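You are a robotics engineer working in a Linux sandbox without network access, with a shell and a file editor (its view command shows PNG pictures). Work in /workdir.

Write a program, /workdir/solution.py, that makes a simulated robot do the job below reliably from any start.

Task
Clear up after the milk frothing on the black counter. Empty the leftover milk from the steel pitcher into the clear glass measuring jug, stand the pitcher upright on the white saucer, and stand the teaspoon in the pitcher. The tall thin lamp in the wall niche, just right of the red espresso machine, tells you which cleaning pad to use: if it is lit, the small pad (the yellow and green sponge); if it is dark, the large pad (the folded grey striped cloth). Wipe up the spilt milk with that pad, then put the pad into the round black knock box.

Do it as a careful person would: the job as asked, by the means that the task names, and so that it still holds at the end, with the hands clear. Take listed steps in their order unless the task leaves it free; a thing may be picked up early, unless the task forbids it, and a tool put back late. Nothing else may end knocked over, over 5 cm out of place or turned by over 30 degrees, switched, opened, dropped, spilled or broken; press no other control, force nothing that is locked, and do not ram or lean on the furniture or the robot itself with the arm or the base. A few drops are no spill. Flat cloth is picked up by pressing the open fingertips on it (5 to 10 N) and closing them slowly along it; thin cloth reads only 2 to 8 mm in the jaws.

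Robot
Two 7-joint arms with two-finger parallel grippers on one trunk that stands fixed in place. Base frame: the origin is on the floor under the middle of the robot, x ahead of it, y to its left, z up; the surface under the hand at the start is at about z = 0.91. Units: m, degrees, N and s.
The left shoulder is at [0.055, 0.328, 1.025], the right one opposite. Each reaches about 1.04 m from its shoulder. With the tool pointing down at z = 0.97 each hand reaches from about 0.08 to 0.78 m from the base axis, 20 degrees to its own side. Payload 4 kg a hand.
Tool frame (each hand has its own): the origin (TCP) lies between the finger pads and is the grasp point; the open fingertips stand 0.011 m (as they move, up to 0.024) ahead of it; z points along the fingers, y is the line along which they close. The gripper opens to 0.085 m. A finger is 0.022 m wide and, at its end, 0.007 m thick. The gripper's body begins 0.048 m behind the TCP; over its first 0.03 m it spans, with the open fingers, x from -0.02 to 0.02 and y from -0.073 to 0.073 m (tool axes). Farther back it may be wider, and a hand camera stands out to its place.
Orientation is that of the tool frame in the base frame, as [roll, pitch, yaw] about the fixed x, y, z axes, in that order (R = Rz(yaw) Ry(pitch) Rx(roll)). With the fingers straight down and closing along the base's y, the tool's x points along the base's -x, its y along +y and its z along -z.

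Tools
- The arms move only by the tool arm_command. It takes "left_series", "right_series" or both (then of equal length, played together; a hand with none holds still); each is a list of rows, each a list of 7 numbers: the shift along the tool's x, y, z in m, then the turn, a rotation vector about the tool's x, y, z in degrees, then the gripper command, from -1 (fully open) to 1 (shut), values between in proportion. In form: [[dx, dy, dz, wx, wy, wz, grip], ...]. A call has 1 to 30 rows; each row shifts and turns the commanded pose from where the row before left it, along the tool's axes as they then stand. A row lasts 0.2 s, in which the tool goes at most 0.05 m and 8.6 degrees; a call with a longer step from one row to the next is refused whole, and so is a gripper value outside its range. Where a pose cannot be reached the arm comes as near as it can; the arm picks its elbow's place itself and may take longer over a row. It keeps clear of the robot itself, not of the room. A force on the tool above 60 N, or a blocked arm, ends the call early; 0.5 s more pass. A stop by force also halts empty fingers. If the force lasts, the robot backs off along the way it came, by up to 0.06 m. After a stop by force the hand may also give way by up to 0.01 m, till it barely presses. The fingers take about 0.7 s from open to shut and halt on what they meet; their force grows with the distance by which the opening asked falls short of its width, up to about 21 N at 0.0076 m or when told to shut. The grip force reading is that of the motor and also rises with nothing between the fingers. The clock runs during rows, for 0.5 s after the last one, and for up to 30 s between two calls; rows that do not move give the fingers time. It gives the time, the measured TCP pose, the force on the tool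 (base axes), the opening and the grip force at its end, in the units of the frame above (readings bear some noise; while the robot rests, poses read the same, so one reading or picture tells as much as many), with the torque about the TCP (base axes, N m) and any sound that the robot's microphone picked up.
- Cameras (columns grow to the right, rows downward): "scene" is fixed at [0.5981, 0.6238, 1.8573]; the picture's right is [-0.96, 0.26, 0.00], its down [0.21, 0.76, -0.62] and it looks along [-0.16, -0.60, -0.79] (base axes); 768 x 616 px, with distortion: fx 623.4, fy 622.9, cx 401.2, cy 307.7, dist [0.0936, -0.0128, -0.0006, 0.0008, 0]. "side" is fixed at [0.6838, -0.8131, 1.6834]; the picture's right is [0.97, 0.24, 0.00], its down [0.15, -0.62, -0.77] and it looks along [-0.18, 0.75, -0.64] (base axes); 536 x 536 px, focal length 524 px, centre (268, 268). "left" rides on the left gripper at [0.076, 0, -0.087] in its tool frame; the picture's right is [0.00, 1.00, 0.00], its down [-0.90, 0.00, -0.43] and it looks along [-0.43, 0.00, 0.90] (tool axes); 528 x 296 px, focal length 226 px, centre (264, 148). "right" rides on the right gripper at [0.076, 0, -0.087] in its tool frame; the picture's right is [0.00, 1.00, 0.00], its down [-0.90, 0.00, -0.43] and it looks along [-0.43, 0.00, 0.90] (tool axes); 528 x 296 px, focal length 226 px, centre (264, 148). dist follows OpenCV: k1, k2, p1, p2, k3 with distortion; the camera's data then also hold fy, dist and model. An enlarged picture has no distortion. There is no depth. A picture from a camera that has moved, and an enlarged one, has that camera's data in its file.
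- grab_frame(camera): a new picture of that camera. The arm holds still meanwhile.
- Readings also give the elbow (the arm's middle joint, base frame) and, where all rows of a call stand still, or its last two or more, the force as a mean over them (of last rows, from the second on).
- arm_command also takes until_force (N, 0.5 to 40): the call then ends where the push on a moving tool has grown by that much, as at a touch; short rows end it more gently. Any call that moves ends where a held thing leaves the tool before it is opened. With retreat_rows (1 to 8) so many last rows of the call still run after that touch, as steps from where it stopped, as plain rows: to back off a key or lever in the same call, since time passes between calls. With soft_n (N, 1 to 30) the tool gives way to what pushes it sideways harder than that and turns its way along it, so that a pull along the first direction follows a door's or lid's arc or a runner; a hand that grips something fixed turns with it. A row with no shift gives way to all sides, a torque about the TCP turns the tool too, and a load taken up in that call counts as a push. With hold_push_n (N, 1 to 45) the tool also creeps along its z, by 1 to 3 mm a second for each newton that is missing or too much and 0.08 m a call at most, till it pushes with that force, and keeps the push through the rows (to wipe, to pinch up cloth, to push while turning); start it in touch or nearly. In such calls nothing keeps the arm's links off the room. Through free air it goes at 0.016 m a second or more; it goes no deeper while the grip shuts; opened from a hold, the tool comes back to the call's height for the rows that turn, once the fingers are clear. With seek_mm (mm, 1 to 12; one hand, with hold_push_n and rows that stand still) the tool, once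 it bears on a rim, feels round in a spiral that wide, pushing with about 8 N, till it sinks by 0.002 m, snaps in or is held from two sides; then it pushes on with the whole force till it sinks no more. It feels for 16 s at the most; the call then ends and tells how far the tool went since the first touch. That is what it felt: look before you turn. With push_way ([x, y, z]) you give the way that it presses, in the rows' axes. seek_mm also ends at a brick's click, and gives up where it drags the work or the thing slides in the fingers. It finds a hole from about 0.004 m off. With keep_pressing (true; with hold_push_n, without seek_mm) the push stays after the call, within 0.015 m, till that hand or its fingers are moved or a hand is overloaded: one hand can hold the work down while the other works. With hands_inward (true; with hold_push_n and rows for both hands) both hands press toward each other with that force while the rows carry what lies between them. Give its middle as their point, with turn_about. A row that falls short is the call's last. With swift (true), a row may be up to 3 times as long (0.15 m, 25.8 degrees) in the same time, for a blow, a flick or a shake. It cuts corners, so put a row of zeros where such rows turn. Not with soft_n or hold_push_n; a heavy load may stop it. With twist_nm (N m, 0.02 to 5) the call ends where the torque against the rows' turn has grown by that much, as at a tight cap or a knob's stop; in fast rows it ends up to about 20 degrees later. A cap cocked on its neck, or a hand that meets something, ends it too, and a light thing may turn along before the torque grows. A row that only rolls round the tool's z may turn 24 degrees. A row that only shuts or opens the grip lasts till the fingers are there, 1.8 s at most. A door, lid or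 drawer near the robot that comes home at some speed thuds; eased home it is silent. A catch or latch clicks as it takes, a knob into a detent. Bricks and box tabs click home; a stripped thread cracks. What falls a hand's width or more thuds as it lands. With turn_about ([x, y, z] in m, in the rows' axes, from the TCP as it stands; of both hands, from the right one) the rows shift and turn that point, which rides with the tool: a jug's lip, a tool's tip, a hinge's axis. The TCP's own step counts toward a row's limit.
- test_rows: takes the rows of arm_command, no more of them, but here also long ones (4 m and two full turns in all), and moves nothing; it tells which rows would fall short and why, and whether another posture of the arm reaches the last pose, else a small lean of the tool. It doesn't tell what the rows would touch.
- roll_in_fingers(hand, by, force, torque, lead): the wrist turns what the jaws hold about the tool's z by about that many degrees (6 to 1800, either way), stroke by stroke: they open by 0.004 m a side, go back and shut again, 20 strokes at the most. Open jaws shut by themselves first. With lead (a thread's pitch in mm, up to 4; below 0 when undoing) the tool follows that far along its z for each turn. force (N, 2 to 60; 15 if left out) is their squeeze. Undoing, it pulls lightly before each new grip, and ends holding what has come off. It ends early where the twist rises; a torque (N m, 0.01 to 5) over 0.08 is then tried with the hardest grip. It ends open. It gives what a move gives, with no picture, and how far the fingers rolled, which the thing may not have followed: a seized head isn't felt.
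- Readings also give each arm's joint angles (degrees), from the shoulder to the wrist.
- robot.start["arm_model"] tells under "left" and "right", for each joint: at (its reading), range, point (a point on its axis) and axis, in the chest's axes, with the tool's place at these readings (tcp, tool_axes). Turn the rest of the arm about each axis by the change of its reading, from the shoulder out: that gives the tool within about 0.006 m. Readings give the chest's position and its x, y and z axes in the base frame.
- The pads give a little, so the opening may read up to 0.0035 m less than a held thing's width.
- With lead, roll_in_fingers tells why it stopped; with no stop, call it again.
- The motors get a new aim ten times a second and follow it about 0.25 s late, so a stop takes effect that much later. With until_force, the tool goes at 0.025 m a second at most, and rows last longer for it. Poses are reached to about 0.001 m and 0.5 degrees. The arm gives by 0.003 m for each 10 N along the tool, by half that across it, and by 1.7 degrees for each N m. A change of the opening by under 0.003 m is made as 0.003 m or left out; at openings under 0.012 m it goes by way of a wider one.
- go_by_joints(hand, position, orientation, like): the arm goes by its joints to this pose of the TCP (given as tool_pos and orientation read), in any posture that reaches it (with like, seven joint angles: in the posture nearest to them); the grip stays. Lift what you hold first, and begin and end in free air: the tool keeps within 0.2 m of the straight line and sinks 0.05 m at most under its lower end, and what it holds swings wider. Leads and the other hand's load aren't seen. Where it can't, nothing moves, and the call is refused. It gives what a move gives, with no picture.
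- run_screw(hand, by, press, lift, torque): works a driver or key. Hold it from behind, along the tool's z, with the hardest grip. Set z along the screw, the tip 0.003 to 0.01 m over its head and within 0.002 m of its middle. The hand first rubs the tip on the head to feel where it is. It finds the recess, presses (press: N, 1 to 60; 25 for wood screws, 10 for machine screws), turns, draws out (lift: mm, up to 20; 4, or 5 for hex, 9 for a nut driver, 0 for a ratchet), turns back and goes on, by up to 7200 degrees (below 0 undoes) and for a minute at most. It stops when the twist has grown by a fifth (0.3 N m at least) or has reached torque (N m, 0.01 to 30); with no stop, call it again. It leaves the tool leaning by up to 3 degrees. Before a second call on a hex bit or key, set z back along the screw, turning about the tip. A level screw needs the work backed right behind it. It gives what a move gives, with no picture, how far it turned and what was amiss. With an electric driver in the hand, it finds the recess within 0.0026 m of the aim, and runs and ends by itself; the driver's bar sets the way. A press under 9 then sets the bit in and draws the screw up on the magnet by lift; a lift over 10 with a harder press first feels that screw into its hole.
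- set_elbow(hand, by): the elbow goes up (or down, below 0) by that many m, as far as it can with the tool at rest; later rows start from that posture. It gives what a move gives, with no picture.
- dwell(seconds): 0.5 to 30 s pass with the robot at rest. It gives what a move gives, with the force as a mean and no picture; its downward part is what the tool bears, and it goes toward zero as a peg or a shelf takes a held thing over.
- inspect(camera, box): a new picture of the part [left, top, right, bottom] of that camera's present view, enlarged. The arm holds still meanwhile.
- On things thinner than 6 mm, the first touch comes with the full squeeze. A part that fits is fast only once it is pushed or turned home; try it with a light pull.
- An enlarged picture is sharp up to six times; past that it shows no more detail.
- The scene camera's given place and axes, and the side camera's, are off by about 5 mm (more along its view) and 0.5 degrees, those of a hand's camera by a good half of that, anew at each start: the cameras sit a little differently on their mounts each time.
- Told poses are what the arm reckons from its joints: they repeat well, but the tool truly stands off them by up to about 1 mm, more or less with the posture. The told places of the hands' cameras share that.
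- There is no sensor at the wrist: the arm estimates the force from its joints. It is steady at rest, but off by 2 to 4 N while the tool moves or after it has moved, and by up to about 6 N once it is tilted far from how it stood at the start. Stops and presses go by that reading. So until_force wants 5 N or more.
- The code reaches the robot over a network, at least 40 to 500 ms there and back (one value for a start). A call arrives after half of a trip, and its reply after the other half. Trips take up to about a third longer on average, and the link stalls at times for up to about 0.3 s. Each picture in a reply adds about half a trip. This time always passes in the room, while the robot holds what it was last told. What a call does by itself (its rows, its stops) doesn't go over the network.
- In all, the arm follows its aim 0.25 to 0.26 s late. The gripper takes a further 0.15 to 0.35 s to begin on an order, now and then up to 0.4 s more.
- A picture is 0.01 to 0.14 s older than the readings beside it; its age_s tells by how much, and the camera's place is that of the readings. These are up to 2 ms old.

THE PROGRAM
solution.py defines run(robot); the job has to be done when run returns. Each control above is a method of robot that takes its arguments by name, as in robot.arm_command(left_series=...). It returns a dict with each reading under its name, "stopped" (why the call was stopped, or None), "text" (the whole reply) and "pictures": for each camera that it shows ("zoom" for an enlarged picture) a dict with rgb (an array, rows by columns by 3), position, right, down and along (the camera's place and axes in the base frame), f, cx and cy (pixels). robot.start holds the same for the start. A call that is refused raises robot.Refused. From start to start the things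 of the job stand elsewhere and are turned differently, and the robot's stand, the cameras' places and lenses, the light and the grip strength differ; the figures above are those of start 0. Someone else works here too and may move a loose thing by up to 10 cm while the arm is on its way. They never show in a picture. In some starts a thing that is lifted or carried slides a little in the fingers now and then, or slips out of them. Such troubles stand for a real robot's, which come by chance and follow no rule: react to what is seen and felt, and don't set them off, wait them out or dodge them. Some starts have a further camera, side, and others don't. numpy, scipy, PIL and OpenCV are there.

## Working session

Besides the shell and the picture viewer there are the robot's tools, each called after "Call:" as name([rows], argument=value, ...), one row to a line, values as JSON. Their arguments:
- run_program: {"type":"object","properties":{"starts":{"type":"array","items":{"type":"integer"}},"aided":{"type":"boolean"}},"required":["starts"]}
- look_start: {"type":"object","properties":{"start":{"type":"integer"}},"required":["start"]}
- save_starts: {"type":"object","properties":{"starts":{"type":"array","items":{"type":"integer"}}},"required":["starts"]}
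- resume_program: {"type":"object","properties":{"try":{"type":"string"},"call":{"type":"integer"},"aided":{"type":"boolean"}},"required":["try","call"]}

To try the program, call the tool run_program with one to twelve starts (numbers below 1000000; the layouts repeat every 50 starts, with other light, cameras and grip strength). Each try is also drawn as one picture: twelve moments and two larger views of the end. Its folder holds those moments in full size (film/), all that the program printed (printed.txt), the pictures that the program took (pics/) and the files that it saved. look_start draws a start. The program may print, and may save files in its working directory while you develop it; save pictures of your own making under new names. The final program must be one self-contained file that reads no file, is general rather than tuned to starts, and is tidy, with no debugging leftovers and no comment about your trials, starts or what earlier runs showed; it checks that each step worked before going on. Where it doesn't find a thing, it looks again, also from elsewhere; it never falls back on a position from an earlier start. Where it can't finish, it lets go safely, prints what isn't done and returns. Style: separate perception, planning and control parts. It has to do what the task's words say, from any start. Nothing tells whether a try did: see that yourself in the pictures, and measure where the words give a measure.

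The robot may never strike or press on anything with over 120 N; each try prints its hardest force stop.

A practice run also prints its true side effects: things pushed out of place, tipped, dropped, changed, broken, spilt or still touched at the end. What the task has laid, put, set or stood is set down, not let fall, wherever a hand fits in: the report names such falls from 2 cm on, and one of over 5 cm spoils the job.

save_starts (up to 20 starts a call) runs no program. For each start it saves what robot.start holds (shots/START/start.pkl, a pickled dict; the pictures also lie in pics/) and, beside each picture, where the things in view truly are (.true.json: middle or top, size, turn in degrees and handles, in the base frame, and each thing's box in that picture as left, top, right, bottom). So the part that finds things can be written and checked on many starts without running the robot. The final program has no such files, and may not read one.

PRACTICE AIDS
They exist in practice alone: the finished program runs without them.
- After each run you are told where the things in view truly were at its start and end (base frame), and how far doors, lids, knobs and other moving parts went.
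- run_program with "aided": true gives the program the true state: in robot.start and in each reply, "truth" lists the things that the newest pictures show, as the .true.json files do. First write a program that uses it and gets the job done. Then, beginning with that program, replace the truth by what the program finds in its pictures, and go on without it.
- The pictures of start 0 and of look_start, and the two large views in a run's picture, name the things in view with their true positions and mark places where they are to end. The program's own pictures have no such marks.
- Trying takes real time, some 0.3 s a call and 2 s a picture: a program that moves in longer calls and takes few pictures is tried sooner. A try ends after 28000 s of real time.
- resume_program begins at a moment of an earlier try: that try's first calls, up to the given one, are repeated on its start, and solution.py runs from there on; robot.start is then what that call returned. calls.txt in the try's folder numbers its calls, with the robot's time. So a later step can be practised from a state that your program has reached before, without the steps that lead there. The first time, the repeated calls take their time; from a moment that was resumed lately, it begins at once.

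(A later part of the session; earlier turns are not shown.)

View /workdir/runs/019_start11/film.png

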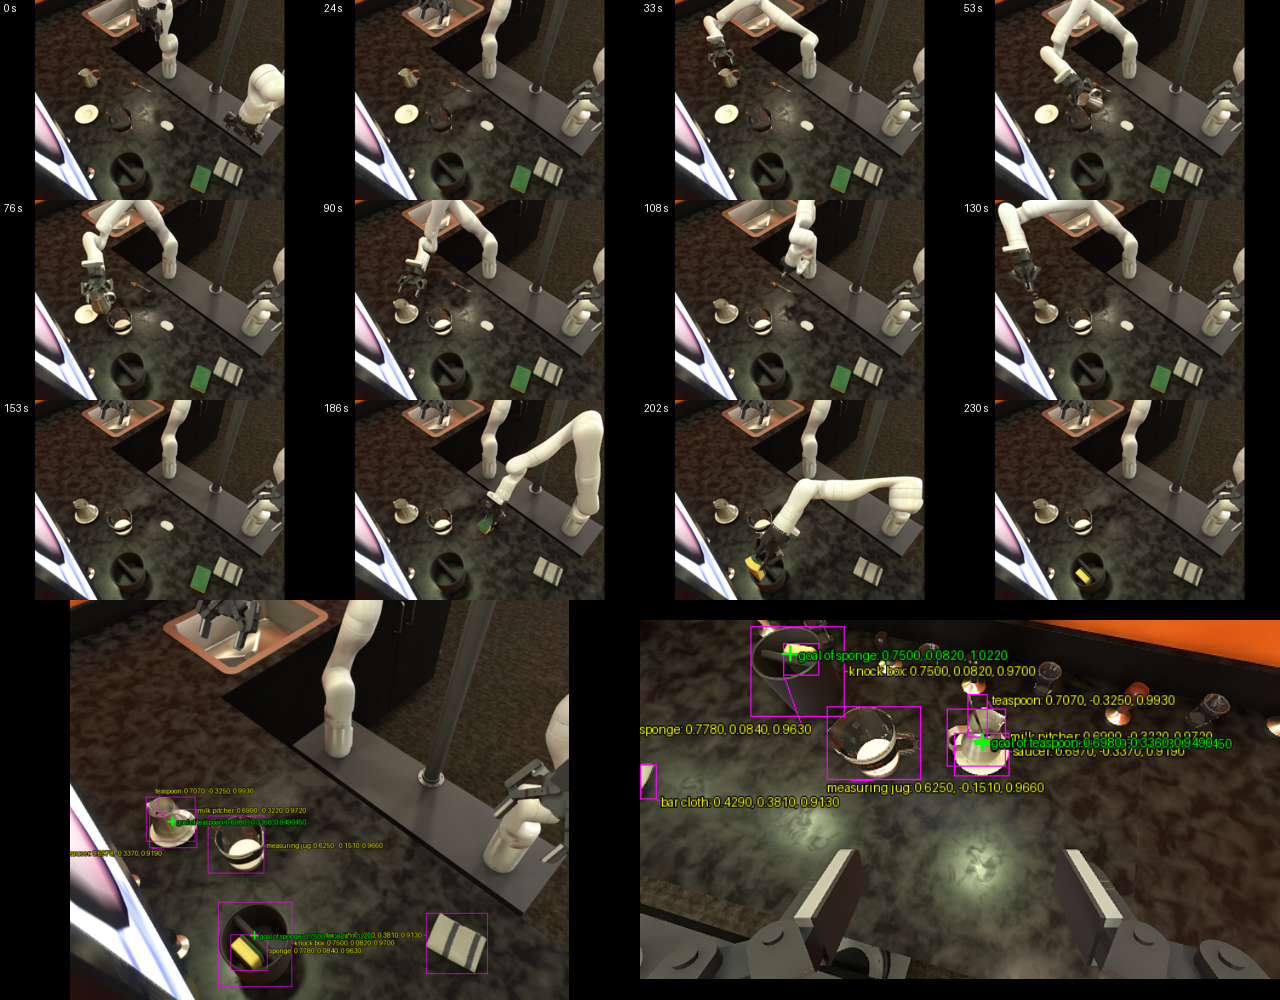

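```bash
cd /workdir && ls && ls src dev && wc -l src/*
```

```text
dev
log.pkl
pics
runs
shots
solution.py
src
start0
dev:
build.sh
debug.py
dry.py
dry2.sh
e1.py
e2.py
e3.py
e4.py
e5.py
e6.py
exp.sh
exp_head.py
exp_lib.py
fake.py
kin.py
lib0.py
m.png
mont.py
per.py
resume.py
stands.json
u.py

src:
00_head.py
10_geometry.py
20_views.py
25_finding.py
30_tracking.py
40_kinematics.py
45_planner.py
50_ways.py
60_control.py
70_job.py
   42 src/00_head.py
   78 src/10_geometry.py
  177 src/20_views.py
  206 src/25_finding.py
  121 src/30_tracking.py
  159 src/40_kinematics.py
  137 src/45_planner.py
  254 src/50_ways.py
  131 src/60_control.py
  291 src/70_job.py
 1596 total
```

```bash
cd /workdir && cat src/00_head* src/10_geometry* src/20_views*
```

```text
"""Clears up after the milk frothing.

The parts, in order: geometry, perception (pictures, finding things, keeping track of them),
planning (the arms, the choice of motions, the ways to do each step), control, and the job itself.
Lengths are in metres and angles in degrees, except for joint angles, which are in radians.
"""

import copy
import functools
import itertools
from dataclasses import dataclass, replace

import cv2
import numpy as np
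from scipy import ndimage
from scipy.spatial.transform import Rotation

# The room
TOP = 0.91                                      # height of the counter
WORK_AREA = ((0.24, -0.66), (0.86, 0.60))       # corners of the part of it that is searched
LAMP_NICHE = np.array([1.15, 0.66, 1.2])        # about where to look for the lamp
COUNTER_FRONT = 0.39                            # from the machine's corner back to the counter's edge
MACHINE_KEEP_OUT = (0.6, 0.55)                  # the arms stay short of this corner till the machine is seen

# The robot
SIDES = ("left", "right")
FULL_OPENING = 0.085
JOINT_MARGIN = 5                                # degrees kept from the ends of the joints
WRIST_SPAN = (0.26, 0.728)                      # least and greatest distance from shoulder to wrist
TRUNK = [(-0.05, 0, 0.055, 2.0), (0.055, 0.328, 0.06, 1.08), (0.055, -0.328, 0.06, 1.08)]   # x, y, radius, top
MAX_ROWS = 30
BRISK, GENTLE, CREEP = (0.045, 8), (0.02, 4), (0.004, 2)    # metres and degrees in a row

# The job
ATTEMPTS = 5                                    # at each step
SAUCER_WELL = 0.013                             # how high the saucer holds the pitcher
POUR_TILTS = np.arange(0, 121, 10)
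SPREAD = {"pitcher": 0.085, "spoon": 0.03, "sponge": 0.085, "cloth": 0.085}     # the fingers' opening before a grip
SQUEEZE = {"pitcher": 0.0, "spoon": 0.0, "sponge": 0.03, "cloth": 0.0}      # opening asked of the fingers
HELD = {"pitcher": (0.055, 0.0835), "spoon": (0.002, 0.014), "sponge": (0.012, 0.05), "cloth": (0.0015, 0.03)}


# ---------------------------------------------------------------- geometry

def shift(x=0.0, y=0.0, z=0.0):
    pose = np.eye(4)
    pose[:3, 3] = x, y, z
    return pose


def turn(axis, degrees):
    pose = np.eye(4)
    pose[:3, :3] = Rotation.from_euler(axis, degrees, degrees=True).as_matrix()
    return pose


def placed(pose, points):
    """Points given in the pose's own axes, in the axes that the pose is given in."""
    return np.asarray(points, float) @ pose[:3, :3].T + pose[:3, 3]


def unit(heading):
    return np.array([np.cos(np.radians(heading)), np.sin(np.radians(heading))])


def heading_of(vector):
    return float(np.degrees(np.arctan2(vector[1], vector[0])))


def wrapped(degrees):
    return (degrees + 180.0) % 360.0 - 180.0


def distance(a, b):
    return float(np.hypot(a[0] - b[0], a[1] - b[1]))


def arc(radius, start=0, end=360, centre=(0, 0)):
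    """Points on a circle, or on an ellipse where the radius is a pair."""
    return np.array([centre + np.multiply(radius, unit(angle)) for angle in np.linspace(start, end, 49)])


def tool_pose(point, heading, descent, camera_ahead=True):
    """The fingers point along `heading`, `descent` degrees below level, and close along a level line.

    The hand's camera is on the upper (far) side of the fingers, or else on the lower (near) side.
    """
    return shift(*point) @ turn("z", heading) @ turn("y", 90 + descent) @ turn("z", 180 if camera_ahead else 0)


def between(start, end, fractions):
    """Poses on the straight way from one pose to another."""
    swing = Rotation.from_matrix(start[:3, :3].T @ end[:3, :3]).as_rotvec()
    fractions = np.asarray(fractions, float)[:, None]
    poses = np.tile(np.eye(4), (len(fractions), 1, 1))
    poses[:, :3, :3] = start[:3, :3] @ Rotation.from_rotvec(fractions * swing).as_matrix()
    poses[:, :3, 3] = start[:3, 3] + fractions * (end[:3, 3] - start[:3, 3])
    return list(poses)


def separation(start, end):
    """How far two poses are apart, in metres and in degrees."""
    cosine = (np.trace(start[:3, :3].T @ end[:3, :3]) - 1) / 2
    return np.linalg.norm(end[:3, 3] - start[:3, 3]), np.degrees(np.arccos(np.clip(cosine, -1, 1)))


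def subdivided(waypoints, step, swing, eased=False):
    """Poses along the waypoints, at most `step` metres and `swing` degrees apart, without the first."""
    gaps = [separation(a, b) for a, b in zip(waypoints, waypoints[1:])]
    marks = np.cumsum([0] + [max(way / step, angle / swing, 1e-9) for way, angle in gaps])
    ramp = 2 if eased else 0
    count = max(1, int(np.ceil(marks[-1])) + ramp)
    pace = np.minimum(ramp + 1, np.minimum(np.arange(count) + 1, count - np.arange(count)))
    poses = []
    for mark in np.cumsum(pace) / pace.sum() * marks[-1]:
        leg = min(np.searchsorted(marks, mark) - 1, len(gaps) - 1)
        poses += between(waypoints[leg], waypoints[leg + 1], [(mark - marks[leg]) / (marks[leg + 1] - marks[leg])])
    return poses


# ---------------------------------------------------------------- perception: pictures and cameras

class Grid:
    """Cells over a part of the counter; the columns run along x and the rows along y."""

    def __init__(self, low, high, step):
        self.low, self.step = np.array(low, float), step
        self.x, self.y = np.meshgrid(*(np.arange(a, b + step / 2, step) for a, b in zip(low, high)))

    @classmethod
    def around(cls, centre, reach, step):
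        return cls(np.array(centre[:2]) - reach, np.array(centre[:2]) + reach, step)

    def points(self, height):
        return np.stack([self.x, self.y, np.full_like(self.x, height)], -1)

    def place(self, cells):
        return self.low + self.step * np.asarray(cells, float)


class View:
    """A picture, the pose of its camera, and the parts of it that the robot does not hide."""

    def __init__(self, camera, picture, mount, limbs):
        self.camera, self.rgb = camera, picture["rgb"]
        self.told = shift(*picture["position"])
        axes = np.array([picture[name] for name in ("right", "down", "along")]).T
        self.told[:3, :3] = Rotation.from_matrix(axes).as_matrix()
        self.pose = self.told @ mount
        self.focal = np.array([picture["f"], picture.get("fy", picture["f"])])
        self.centre = np.array([picture["cx"], picture["cy"]])
        self.distortion = picture.get("dist", np.zeros(5))
        self.size = np.array(self.rgb.shape[1::-1])
        self.clear = np.ones(self.rgb.shape[:2], np.uint8)
        for limb in limbs:
            self.hide_limb(limb)

    def counter_level(self):
        """How bright the bare counter comes out."""
        rgb, seen = self.sample(Grid(*WORK_AREA, 0.01).points(TOP), 0.0)
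        return max(float(np.percentile(rgb.max(-1)[seen], 35)), 0.04) if seen.any() else 0.2

    def project(self, points):
        """The pixels at which points appear, and their depths."""
        local = (np.asarray(points, float) - self.pose[:3, 3]) @ self.pose[:3, :3]
        depth = local[..., 2]
        x, y = (np.clip(local[..., axis] / np.maximum(depth, 0.01), -1.6, 1.6) for axis in (0, 1))
        if np.any(self.distortion):
            k1, k2, p1, p2, k3 = self.distortion
            r2 = np.minimum(x * x + y * y, 2.0)
            radial = 1 + r2 * (k1 + r2 * (k2 + r2 * k3))
            x, y = x * radial + 2 * p1 * x * y + p2 * (r2 + 2 * x * x), y * radial + p1 * (r2 + 2 * y * y) + 2 * p2 * x * y
        return np.stack([x, y], -1) * self.focal + self.centre, depth

    def hide(self, corners):
        """Marks what lies behind the convex body with these corners."""
        cv2.fillConvexPoly(self.clear, cv2.convexHull(self.project(corners)[0].astype(np.int32)), 0)

    def hide_limb(self, balls):
        outlines = []
        for *centre, radius in balls:
            sight = centre - self.pose[:3, 3]
            if sight @ self.pose[:3, 2] > radius:
                outlines.append(centre + 1.1 * radius * arc(1)[::4] @ np.linalg.svd(sight[None])[2][1:])
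        for pair in zip(outlines, outlines[1:] or outlines):
            self.hide(np.vstack(pair))

    def without(self, cylinders):
        """The same view with upright cylinders (x, y, radius, top) hidden as well."""
        view = copy.copy(self)
        view.clear = self.clear.copy()
        for x, y, radius, top in cylinders:
            view.hide([(*point, height) for point in arc(radius, centre=(x, y))[::3] for height in (TOP, top)])
        return view

    def sample(self, points, step):
        """The colours at a grid of points that lie `step` apart, and where they are in sight."""
        pixels, depth = self.project(points)
        pixels = (pixels - 0.5).astype(np.float32)
        fineness = step * self.focal[0] / max(np.median(depth), 0.1)
        rgb = self.rgb.astype(np.float32) / 255
        if fineness > 1.2:
            rgb = cv2.GaussianBlur(rgb, (0, 0), 0.4 * fineness)
        seen = cv2.remap(self.clear, pixels, None, cv2.INTER_NEAREST) * (depth > 0.03)
        return cv2.remap(rgb, pixels, None, cv2.INTER_LINEAR, borderMode=cv2.BORDER_REPLICATE), seen > 0

    def sight_of(self, point, reach):
        """The share of a level disc round a point that is in sight."""
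        disc = Grid.around(point, reach, reach / 3).points(point[2])
        pixels, depth = self.project(disc)
        seen = cv2.remap(self.clear, pixels.astype(np.float32), None, cv2.INTER_NEAREST) * (depth > 0.03)
        return float(seen[np.linalg.norm(disc - point, axis=-1) <= reach].mean())

    def box_round(self, point, reach):
        """The part of the picture that shows a ball round a point, or None where that is most of it."""
        pixel, depth = self.project(point)
        half = max(self.focal[0] * reach / max(depth, 0.01), self.size.min() / 12) * self.size / self.size.min()
        if half[0] > 0.42 * self.size[0]:
            return None
        pixel = np.clip(pixel, half, self.size - half)
        return np.r_[pixel - half, pixel + half].clip(0, np.tile(self.size, 2)).tolist()


def counter_pattern(view, grid):
    """The counter's mottling as a view shows it from above, and where it shows."""
    rgb, seen = view.sample(grid.points(TOP), grid.step)
    level = np.log(rgb[..., 0] + 0.5 * rgb[..., 1] + 0.05)
    pattern = cv2.GaussianBlur(level, (0, 0), 1.0) - cv2.GaussianBlur(level, (0, 0), 4.0)
    return np.tanh(pattern / 0.12), seen


def pattern_shifts(first, second, search, half=14):
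    """Cells at which two views show the same piece of pattern, and by how many cells it lies apart in them."""
    (pattern, seen), (other, other_seen), found = first, second, []
    both = cv2.erode((seen & other_seen).astype(np.uint8), np.ones((2 * half + 1,) * 2, np.uint8))
    rim = half + search
    for row, column in itertools.product(*(range(rim, size - rim, 18) for size in pattern.shape)):
        if both[row, column]:
            piece = pattern[row - half:row + half + 1, column - half:column + half + 1]
            likeness = cv2.matchTemplate(other[row - rim:row + rim + 1, column - rim:column + rim + 1], piece, cv2.TM_CCOEFF_NORMED)
            cell, best = peak(likeness)
            if best > 0.65 and np.abs(cell - search).max() < search:
                found.append((column, row, *(cell - search)))
    return np.array(found).reshape(-1, 4)


def peak(scores):
    """The column and row of the highest score, to a fraction of a cell, and that score."""
    _, best, _, (column, row) = cv2.minMaxLoc(scores)
    return np.array([summit(scores[row], column), summit(scores[:, column], row)]), best


def summit(values, index):
    if not 0 < index < len(values) - 1:
        return float(index)
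    before, middle, after = values[index - 1:index + 2]
    return index + float(np.clip((after - before) / max(2 * (2 * middle - before - after), 1e-9), -0.5, 0.5))


def mount_effect(view, points):
    """How points that a view sees on the counter shift with a shift and a turn of its camera."""
    rays, axes = points - view.pose[:3, 3], view.pose[:3, :3].T
    moves = np.concatenate([np.tile(axes, (len(rays), 1, 1)), np.cross(axes, rays[:, None])], axis=1)
    return (moves - moves[..., 2:] * (rays / rays[:, 2:])[:, None])[..., :2].transpose(0, 2, 1)


def calibrate(views):
    """How each camera sits on its mount, such that all views agree on the counter's pattern."""
    cameras = sorted({view.camera for view in views})
    mounts = {camera: np.eye(4) for camera in cameras}
    play = np.outer([0.6 if camera in SIDES else 1.0 for camera in cameras], [0.004, 0.004, 0.008, 0.008, 0.008, 0.008]).ravel()
    errors, grid = np.zeros(len(play)), Grid((0.22, -0.75), (0.92, 0.65), 0.0025)
    for search in (14, 4):
        patterns = [counter_pattern(view, grid) for view in views]
        effects, shifts = [np.zeros((0, 2, len(play)))], [np.zeros((0, 2))]
        for (a, first), (b, second) in itertools.combinations(zip(views, patterns), 2):
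            found = pattern_shifts(first, second, search)
            points = np.c_[grid.place(found[:, :2]), np.full(len(found), TOP)]
            effect = np.zeros((len(found), 2, len(cameras), 6))
            effect[:, :, cameras.index(a.camera)] += mount_effect(a, points)
            effect[:, :, cameras.index(b.camera)] -= mount_effect(b, points)
            effects.append(effect.reshape(len(found), 2, len(play)))
            shifts.append(grid.step * found[:, 2:] + effects[-1] @ errors)
        effects, shifts = np.concatenate(effects), np.concatenate(shifts)
        for scatter in np.geomspace(search * grid.step / 2, 0.001, 10):
            weights = 1 / (1 + np.square((effects @ errors - shifts) / scatter).sum(1)) ** 2 / 0.003 ** 2
            normal = np.einsum("n,nik,nil->kl", weights, effects, effects, optimize=True) + np.diag(play ** -2.0)
            errors = np.linalg.solve(normal, np.einsum("n,nik,ni->k", weights, effects, shifts))
        for camera, error in zip(cameras, errors.reshape(-1, 6)):
            mounts[camera] = shift(*error[:3])
            mounts[camera][:3, :3] = Rotation.from_rotvec(error[3:]).as_matrix()
        for view in views:
            view.pose = view.told @ mounts[view.camera]
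    return mounts
```

```bash
cd /workdir && cat src/25_finding* src/30_tracking*
```

```text
# ---------------------------------------------------------------- perception: finding things

def oblong(length, width):
    return np.array([(1, 1), (-1, 1), (-1, -1), (1, -1), (1, 1)]) * (length / 2, width / 2)


def spouted(radius, spread, tip):
    return np.vstack([(tip, 0), arc(radius, spread, 360 - spread), (tip, 0)])


def rails(start, end, half_width):
    return [np.array([(start, side * half_width), (end, side * half_width)]) for side in (1, -1)]


def greenness(rgb, _):
    return np.clip(((rgb[..., 1] - np.maximum(rgb[..., 0], rgb[..., 2])) / (rgb[..., 1] + 0.03) - 0.12) / 0.12, 0, 1)


def yellowness(rgb, _):
    red, green, blue = np.moveaxis(rgb, -1, 0)
    return np.clip(((green - blue) / (green + 0.1) - 0.3) / 0.1, 0, 1) * (red > green) * (red < 1.6 * green)


def lightness(rgb, counter_level):
    return np.clip((rgb.max(-1) / counter_level - 1.4) / 1.2, 0, 1)


@dataclass
class Look:
    """A thing as seen from above, in its own axes.

    `edges` are outlines by their height over its foot; `face` is a height, an outline and the tint within it.
    It looks the same again after `period` degrees, and is believed from the score `enough` on.
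    """
    size: float
    period: int
    enough: float
    edges: dict
    face: tuple = None


SPOON_END = np.array([(-0.035, 0.0045), (-0.069, 0.005), (-0.069, -0.005), (-0.035, -0.0045)])
SPOON_BOWL = np.vstack([(-0.005, -0.0025), (0.022, -0.0025), arc((0.023, 0.0145), -170, 170, (0.046, 0)), (0.022, 0.0025), (-0.005, 0.0025)])
LOOKS = {
    "pitcher": Look(0.075, 360, 0.4, {0.097: [spouted(0.032, 42, 0.0395)], 0.092: rails(-0.061, -0.034, 0.0075)},
                    (0.090, arc(0.03), lightness)),
    "jug": Look(0.095, 360, 0.26, {0.111: [spouted(0.0555, 35, 0.067)], 0.100: rails(-0.087, -0.06, 0.006), 0.002: [arc(0.042)]}),
    "knock box": Look(0.075, 180, 0.4, {0.120: [arc(0.070), arc(0.065)], 0.100: rails(-0.055, 0.055, 0.0095) * 2}),
    "saucer": Look(0.065, 0, 0.62, {0.016: [arc(0.061)]}, (0.016, arc(0.061), lightness)),
    "spoon": Look(0.075, 360, 0.42, {0.002: [SPOON_END], 0.007: rails(-0.035, -0.005, 0.0035), 0.011: [SPOON_BOWL]},
                  (0.007, np.vstack([SPOON_END, SPOON_BOWL]), lightness)),
    "sponge": Look(0.06, 180, 0.45, {0.029: [oblong(0.093, 0.063)]}, (0.029, oblong(0.093, 0.063), greenness)),
    "cloth": Look(0.075, 180, 0.4, {0.008: [oblong(0.11, 0.087)]}, (0.008, oblong(0.11, 0.087), lightness)),
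}

# Upright cylinders round each standing thing: offset along its own x axis, radius and height.
BULK = {
    "pitcher": [(0, 0.043, 0.098), (-0.057, 0.017, 0.096)],
    "jug": [(0, 0.058, 0.113), (0.045, 0.024, 0.113), (-0.075, 0.02, 0.108)],
    "knock box": [(0, 0.073, 0.121)],
    "saucer": [(0, 0.061, 0.019)],
    "spoon": [(offset, 0.024, 0.014) for offset in (0, -0.046, 0.046)],
    "sponge": [(offset, 0.042, 0.031) for offset in (-0.018, 0.018)],
    "cloth": [(offset, 0.062, 0.015) for offset in (-0.015, 0.015)],
}


@dataclass
class Sighting:
    """Where a thing stands: its foot's middle, the heading of its own x axis, and how well it matched."""
    place: np.ndarray
    yaw: float
    score: float

    @property
    def pose(self):
        return shift(*self.place) @ turn("z", self.yaw)

    def differs(self, other, look):
        turned = look.period and abs(wrapped((self.yaw - other.yaw) * 360 / look.period)) * look.period / 360
        return distance(self.place, other.place) > 0.012 or turned > 20


def edge_field(rgb, seen):
    """How clearly, and in which direction, an edge runs through each cell; doubled angles make it two-sided."""
    smooth = cv2.GaussianBlur(np.sqrt(rgb), (0, 0), 0.7)
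    dx, dy = cv2.Sobel(smooth, -1, 1, 0), cv2.Sobel(smooth, -1, 0, 1)
    xx, yy, xy = (cv2.transform(product, np.ones((1, 3))) for product in (dx * dx, dy * dy, dx * dy))
    return np.dstack([yy - xx, -2 * xy]) / (xx + yy + 6 * np.median((xx + yy)[seen]) + 1e-5)[..., None]


def fused(views, grid, height, measure):
    """The mean of a measure over the views that see each cell of a level plane."""
    points, total, count = grid.points(height), 0.0, 0
    for view in views:
        rgb, seen = view.sample(points, grid.step)
        if seen.any():
            total, count = total + measure(view, rgb, seen) * seen[..., None], count + seen[..., None]
    return np.float32(total / np.maximum(count, min(len(views), 1.5))) if np.any(count) else None


def templates(look, yaw, step):
    """The look drawn into cells at one heading, layer by layer; a perfect match scores 1."""
    half = int(look.size / step) + 3
    spin = turn("z", yaw)[:2, :2].T / step
    layers, length = [], 0.0
    for lines in look.edges.values():
        layer = np.zeros((2 * half + 1, 2 * half + 1, 2), np.float32)
        for line in lines:
            corners = line @ spin + half
            marks = np.r_[0, np.cumsum(np.linalg.norm(np.diff(corners, axis=0), axis=1))]
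            dense = np.array([np.interp(np.arange(0, marks[-1], 0.25), marks, axis) for axis in corners.T]).T
            doubled = 2 * np.arctan2(*np.gradient(dense, axis=0).T[::-1])
            np.add.at(layer, tuple(np.rint(dense).astype(int).T[::-1]), np.c_[np.cos(doubled), np.sin(doubled)])
            length += len(dense)
        layers.append(layer)
    layers = [layer / length for layer in layers]
    if look.face is None:
        return layers
    inside = np.zeros((2 * half + 1,) * 2, np.uint8)
    cv2.fillPoly(inside, [np.rint((look.face[1] @ spin + half) * 16).astype(np.int32)], 1, shift=4)
    band = cv2.dilate(inside, cv2.getStructuringElement(cv2.MORPH_ELLIPSE, (2 * int(0.012 / step) + 1,) * 2)) - inside
    return [0.5 * layer for layer in layers] + [np.float32(0.5 * inside / inside.sum() - 0.4 * band / band.sum())[..., None]]


def match(look, views, low, high, foot, step, yaws, taken=()):
    """The best place for a look between two corners, away from the `taken` places, or None out of sight."""
    margin = (int(look.size / step) + 3) * step
    grid = Grid(np.subtract(low, margin), np.add(high, margin), step)
    evidence = [fused(views, grid, foot + height, lambda _, rgb, seen: edge_field(rgb, seen)) for height in look.edges]
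    if look.face:
        height, _, tint = look.face
        evidence.append(fused(views, grid, foot + height, lambda view, rgb, _: tint(rgb, view.counter_level)[..., None]))
    if any(layer is None for layer in evidence):
        return None
    evidence = [cv2.GaussianBlur(layer, (0, 0), 0.6) for layer in evidence]
    peaks = []
    for yaw in yaws:
        scores = sum(cv2.matchTemplate(layer, template, cv2.TM_CCORR) for layer, template in zip(evidence, templates(look, yaw, step)))
        for place in taken:
            cv2.circle(scores, np.rint((np.array(place[:2]) - low) / step).astype(int).tolist(), int(0.06 / step), -1.0, -1)
        peaks.append(peak(scores))
    scores = np.array([score for _, score in peaks])
    best = int(scores.argmax())
    yaw = np.interp(summit(scores, best), np.arange(len(yaws)), yaws)
    return Sighting(np.r_[low + step * peaks[best][0], foot], float(wrapped(yaw)), float(scores[best]))


def search(look, views, low, high, foot=TOP, taken=()):
    """A rough sighting anywhere between two corners."""
    yaws = np.arange(0, look.period, 6 if look is LOOKS["spoon"] else 12) if look.period else [0]
    return match(look, views, np.array(low), np.array(high), foot, 0.002, yaws, taken)


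def refine(look, views, rough):
    """An exact sighting near a rough one."""
    yaws = rough.yaw + np.arange(-18, 19, 3) if look.period else [0]
    return match(look, views, rough.place[:2] - 0.01, rough.place[:2] + 0.01, rough.place[2], 0.001, yaws)


def find_milk(views, low, high):
    """The points of the counter on which milk lies, blob by blob, the largest first; None out of sight."""
    def whiteness(view, rgb, _):
        return np.clip((rgb.min(-1, keepdims=True) / view.counter_level - 2.2) / 1.0, 0, 1)

    grid = Grid(low, high, 0.002)
    white = fused(views, grid, TOP + 0.001, whiteness)
    if white is None:
        return None
    labels, count = ndimage.label(ndimage.binary_opening(white[..., 0] > 0.62))
    blobs = [np.c_[grid.x[labels == label], grid.y[labels == label]] for label in range(1, count + 1)]
    return sorted(blobs, key=len, reverse=True)


def find_machine(views):
    """The corner of the red espresso machine that points at the robot, or None."""
    def redness(_, rgb, seen):
        return ((rgb[..., :1] > 0.2) & (rgb[..., 1:2] < 0.25 * rgb[..., :1])).astype(float)

    grid = Grid((0.4, 0.3), (0.95, 0.9), 0.004)
    red = fused(views, grid, TOP + 0.05, redness)
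    if red is None:
        return None
    labels, count = ndimage.label(ndimage.binary_opening(red[..., 0] > 0.5, iterations=2))
    if count == 0:
        return None
    body = labels == np.bincount(labels[labels > 0]).argmax()
    return np.array([grid.x[body].min(), grid.y[body].min()]) if body.sum() > 400 else None


def read_lamp(view):
    """Whether the lamp is lit, or None where no tall thin pale bar shows before the orange wall."""
    ahead = np.r_[unit(heading_of(LAMP_NICHE - view.pose[:3, 3])), 0]
    wall = Grid((-0.3, -0.25), (0.3, 0.25), 0.002)
    rgb, seen = view.sample(LAMP_NICHE + wall.x[..., None] * np.cross(ahead, (0, 0, 1)) + wall.y[..., None] * (0, 0, 1), wall.step)
    red, green, blue = np.moveaxis(cv2.GaussianBlur(rgb, (0, 0), 0.8) + 0.01, -1, 0)
    orange = seen & (blue < 0.36 * red) & (green > 0.22 * red) & (green < 0.62 * red)
    pale = cv2.morphologyEx((seen & ((blue > 0.42 * red) | (green > 0.7 * red))).astype(np.uint8), cv2.MORPH_OPEN, np.ones((15, 2)))
    for rows, columns in ndimage.find_objects(ndimage.label(pale)[0]):
        height, width = (wall.step * (part.stop - part.start) for part in (rows, columns))
        if 0.15 < height < 0.42 and 0.008 < width < 0.3 * height and orange[rows, columns.stop + 2:columns.stop + 8].sum() > 3 * height / wall.step:
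            glare = (green[rows, columns] > 0.88) & (blue[rows, columns] > 0.6)
            return bool(glare.any(axis=1).mean() > 0.5)
    return None


# ---------------------------------------------------------------- perception: keeping track of things

class Eyes:
    """The cameras."""

    def __init__(self, link, arms):
        self.link, self.arms = link, arms
        pictures = link.robot.start["pictures"]
        self.mounts = {camera: np.eye(4) for camera in pictures}
        self.first = [self.view_of(camera, pictures[camera]) for camera in SIDES]

    def view_of(self, camera, picture):
        return View(camera, picture, self.mounts[camera], [limb for arm in self.arms for limb in arm.limbs()])

    def view(self, camera):
        return self.view_of(camera, self.link.call("grab_frame", camera=camera)["pictures"][camera])

    def views(self):
        return [self.view(camera) for camera in self.mounts]

    def close_up(self, view, point, reach):
        """An enlarged picture of a ball round a point, from a camera that still stands as in `view`."""
        box = view.box_round(point, reach)
        if box is None:
            return view
        close = self.view_of(view.camera, self.link.call("inspect", camera=view.camera, box=box)["pictures"]["zoom"])
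        close.counter_level = view.counter_level
        return close

    def close_ups(self, views, point, reach):
        """Enlarged pictures from the cameras that see most of a place."""
        sights = np.array([view.sight_of(point, reach) for view in views])
        chosen = [index for index in np.argsort(-sights)[:3] if sights[index] > max(0.6 * sights.max(), 0.2)]
        return [self.close_up(views[index], point, reach + 0.04) for index in chosen]


class Scene:
    """Where things stood when they were last seen."""

    def __init__(self, eyes):
        self.eyes = eyes
        self.things = {}                        # sightings of what stands by itself
        self.loose = set(LOOKS)                 # what should be standing by itself
        self.machine = None                     # the espresso machine's corner
        self.spill = np.zeros((0, 2))           # points with milk on them

    def remove(self, name):
        self.loose.discard(name)
        self.things.pop(name, None)

    def expect(self, name, pose):
        """Notes where a thing has been left, till it is seen there."""
        self.loose.add(name)
        self.things[name] = Sighting(pose[:3, 3].copy(), heading_of(pose[:2, 0]), 0.0)

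    def cylinders(self, without=()):
        """Upright cylinders (x, y, radius, top) that cover the things."""
        cylinders = [(*placed(thing.pose, (offset, 0, 0))[:2], radius, thing.place[2] + height)
                     for name, thing in self.things.items() if name not in without for offset, radius, height in BULK[name]]
        if len(self.spill) and "spill" not in without:
            middle, radius = cv2.minEnclosingCircle(self.spill.astype(np.float32))
            cylinders.append((*middle, radius, TOP + 0.003))
        return cylinders

    def unblocked(self, views, name):
        """The views without the parts in which something taller stands before a flat thing."""
        if name in BULK and BULK[name][0][2] > 0.05:
            return views
        tall = [cylinder for cylinder in self.cylinders([name]) if cylinder[3] > TOP + 0.05]
        return [view.without(tall) for view in views]

    def seek(self, name, views, near=None):
        """The best match of a thing, anywhere or within an arm's nudge of a sighting; None out of sight."""
        views = self.unblocked(views, name)
        taken = [thing.place for other, thing in self.things.items() if other != name and {name, other} != {"pitcher", "saucer"}]
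        if near is None:
            rough = search(LOOKS[name], views, *WORK_AREA, TOP, taken)
        else:
            rough = search(LOOKS[name], views, near.place[:2] - 0.125, near.place[:2] + 0.125, near.place[2], taken)
        return rough and refine(LOOKS[name], views, rough)

    def survey(self, views):
        """Finds what has not been found yet, and follows what is no longer at its place."""
        for name in sorted(self.loose, key=list(LOOKS).index):
            look, known = LOOKS[name], self.things.get(name)
            if known and max(view.sight_of(known.place, look.size) for view in self.unblocked(views, name)) < 0.6:
                continue
            found = self.seek(name, views, known)
            if found and found.score >= look.enough and (known is None or found.differs(known, look)):
                self.things[name] = found

    def sight(self, name):
        """Looks round, and then closely at one thing; gives its sighting, or None."""
        views, look = self.eyes.views(), LOOKS[name]
        self.survey(views)
        known = self.things.get(name)
        for near in [known, None] if known else [None]:
            rough = self.seek(name, views, near)
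            if rough is None:
                continue
            middle = rough.place + (0, 0, 0.8 * BULK[name][0][2])
            close = self.eyes.close_ups(self.unblocked(views, name), middle, look.size)
            found = close and refine(look, self.unblocked(close, name), rough)
            if found and found.score >= look.enough:
                if known and look.period == 180 and abs(wrapped(found.yaw - known.yaw)) > 90:
                    found.yaw = wrapped(found.yaw + 180)
                self.things[name] = found
                return found
        return None

    def find_spill(self):
        """Looks for the largest patch of milk on the open counter; tells whether there is one."""
        views = [view.without(self.cylinders(["spill"])) for view in self.eyes.views()]
        low, high = np.array(WORK_AREA)
        blobs = find_milk(views, low, np.minimum(high, self.machine + (0.12, -0.05))) or []
        blobs = [blob for blob in blobs if len(blob) > 100]
        if blobs:
            self.spill = blobs[0]
        return bool(blobs)
```

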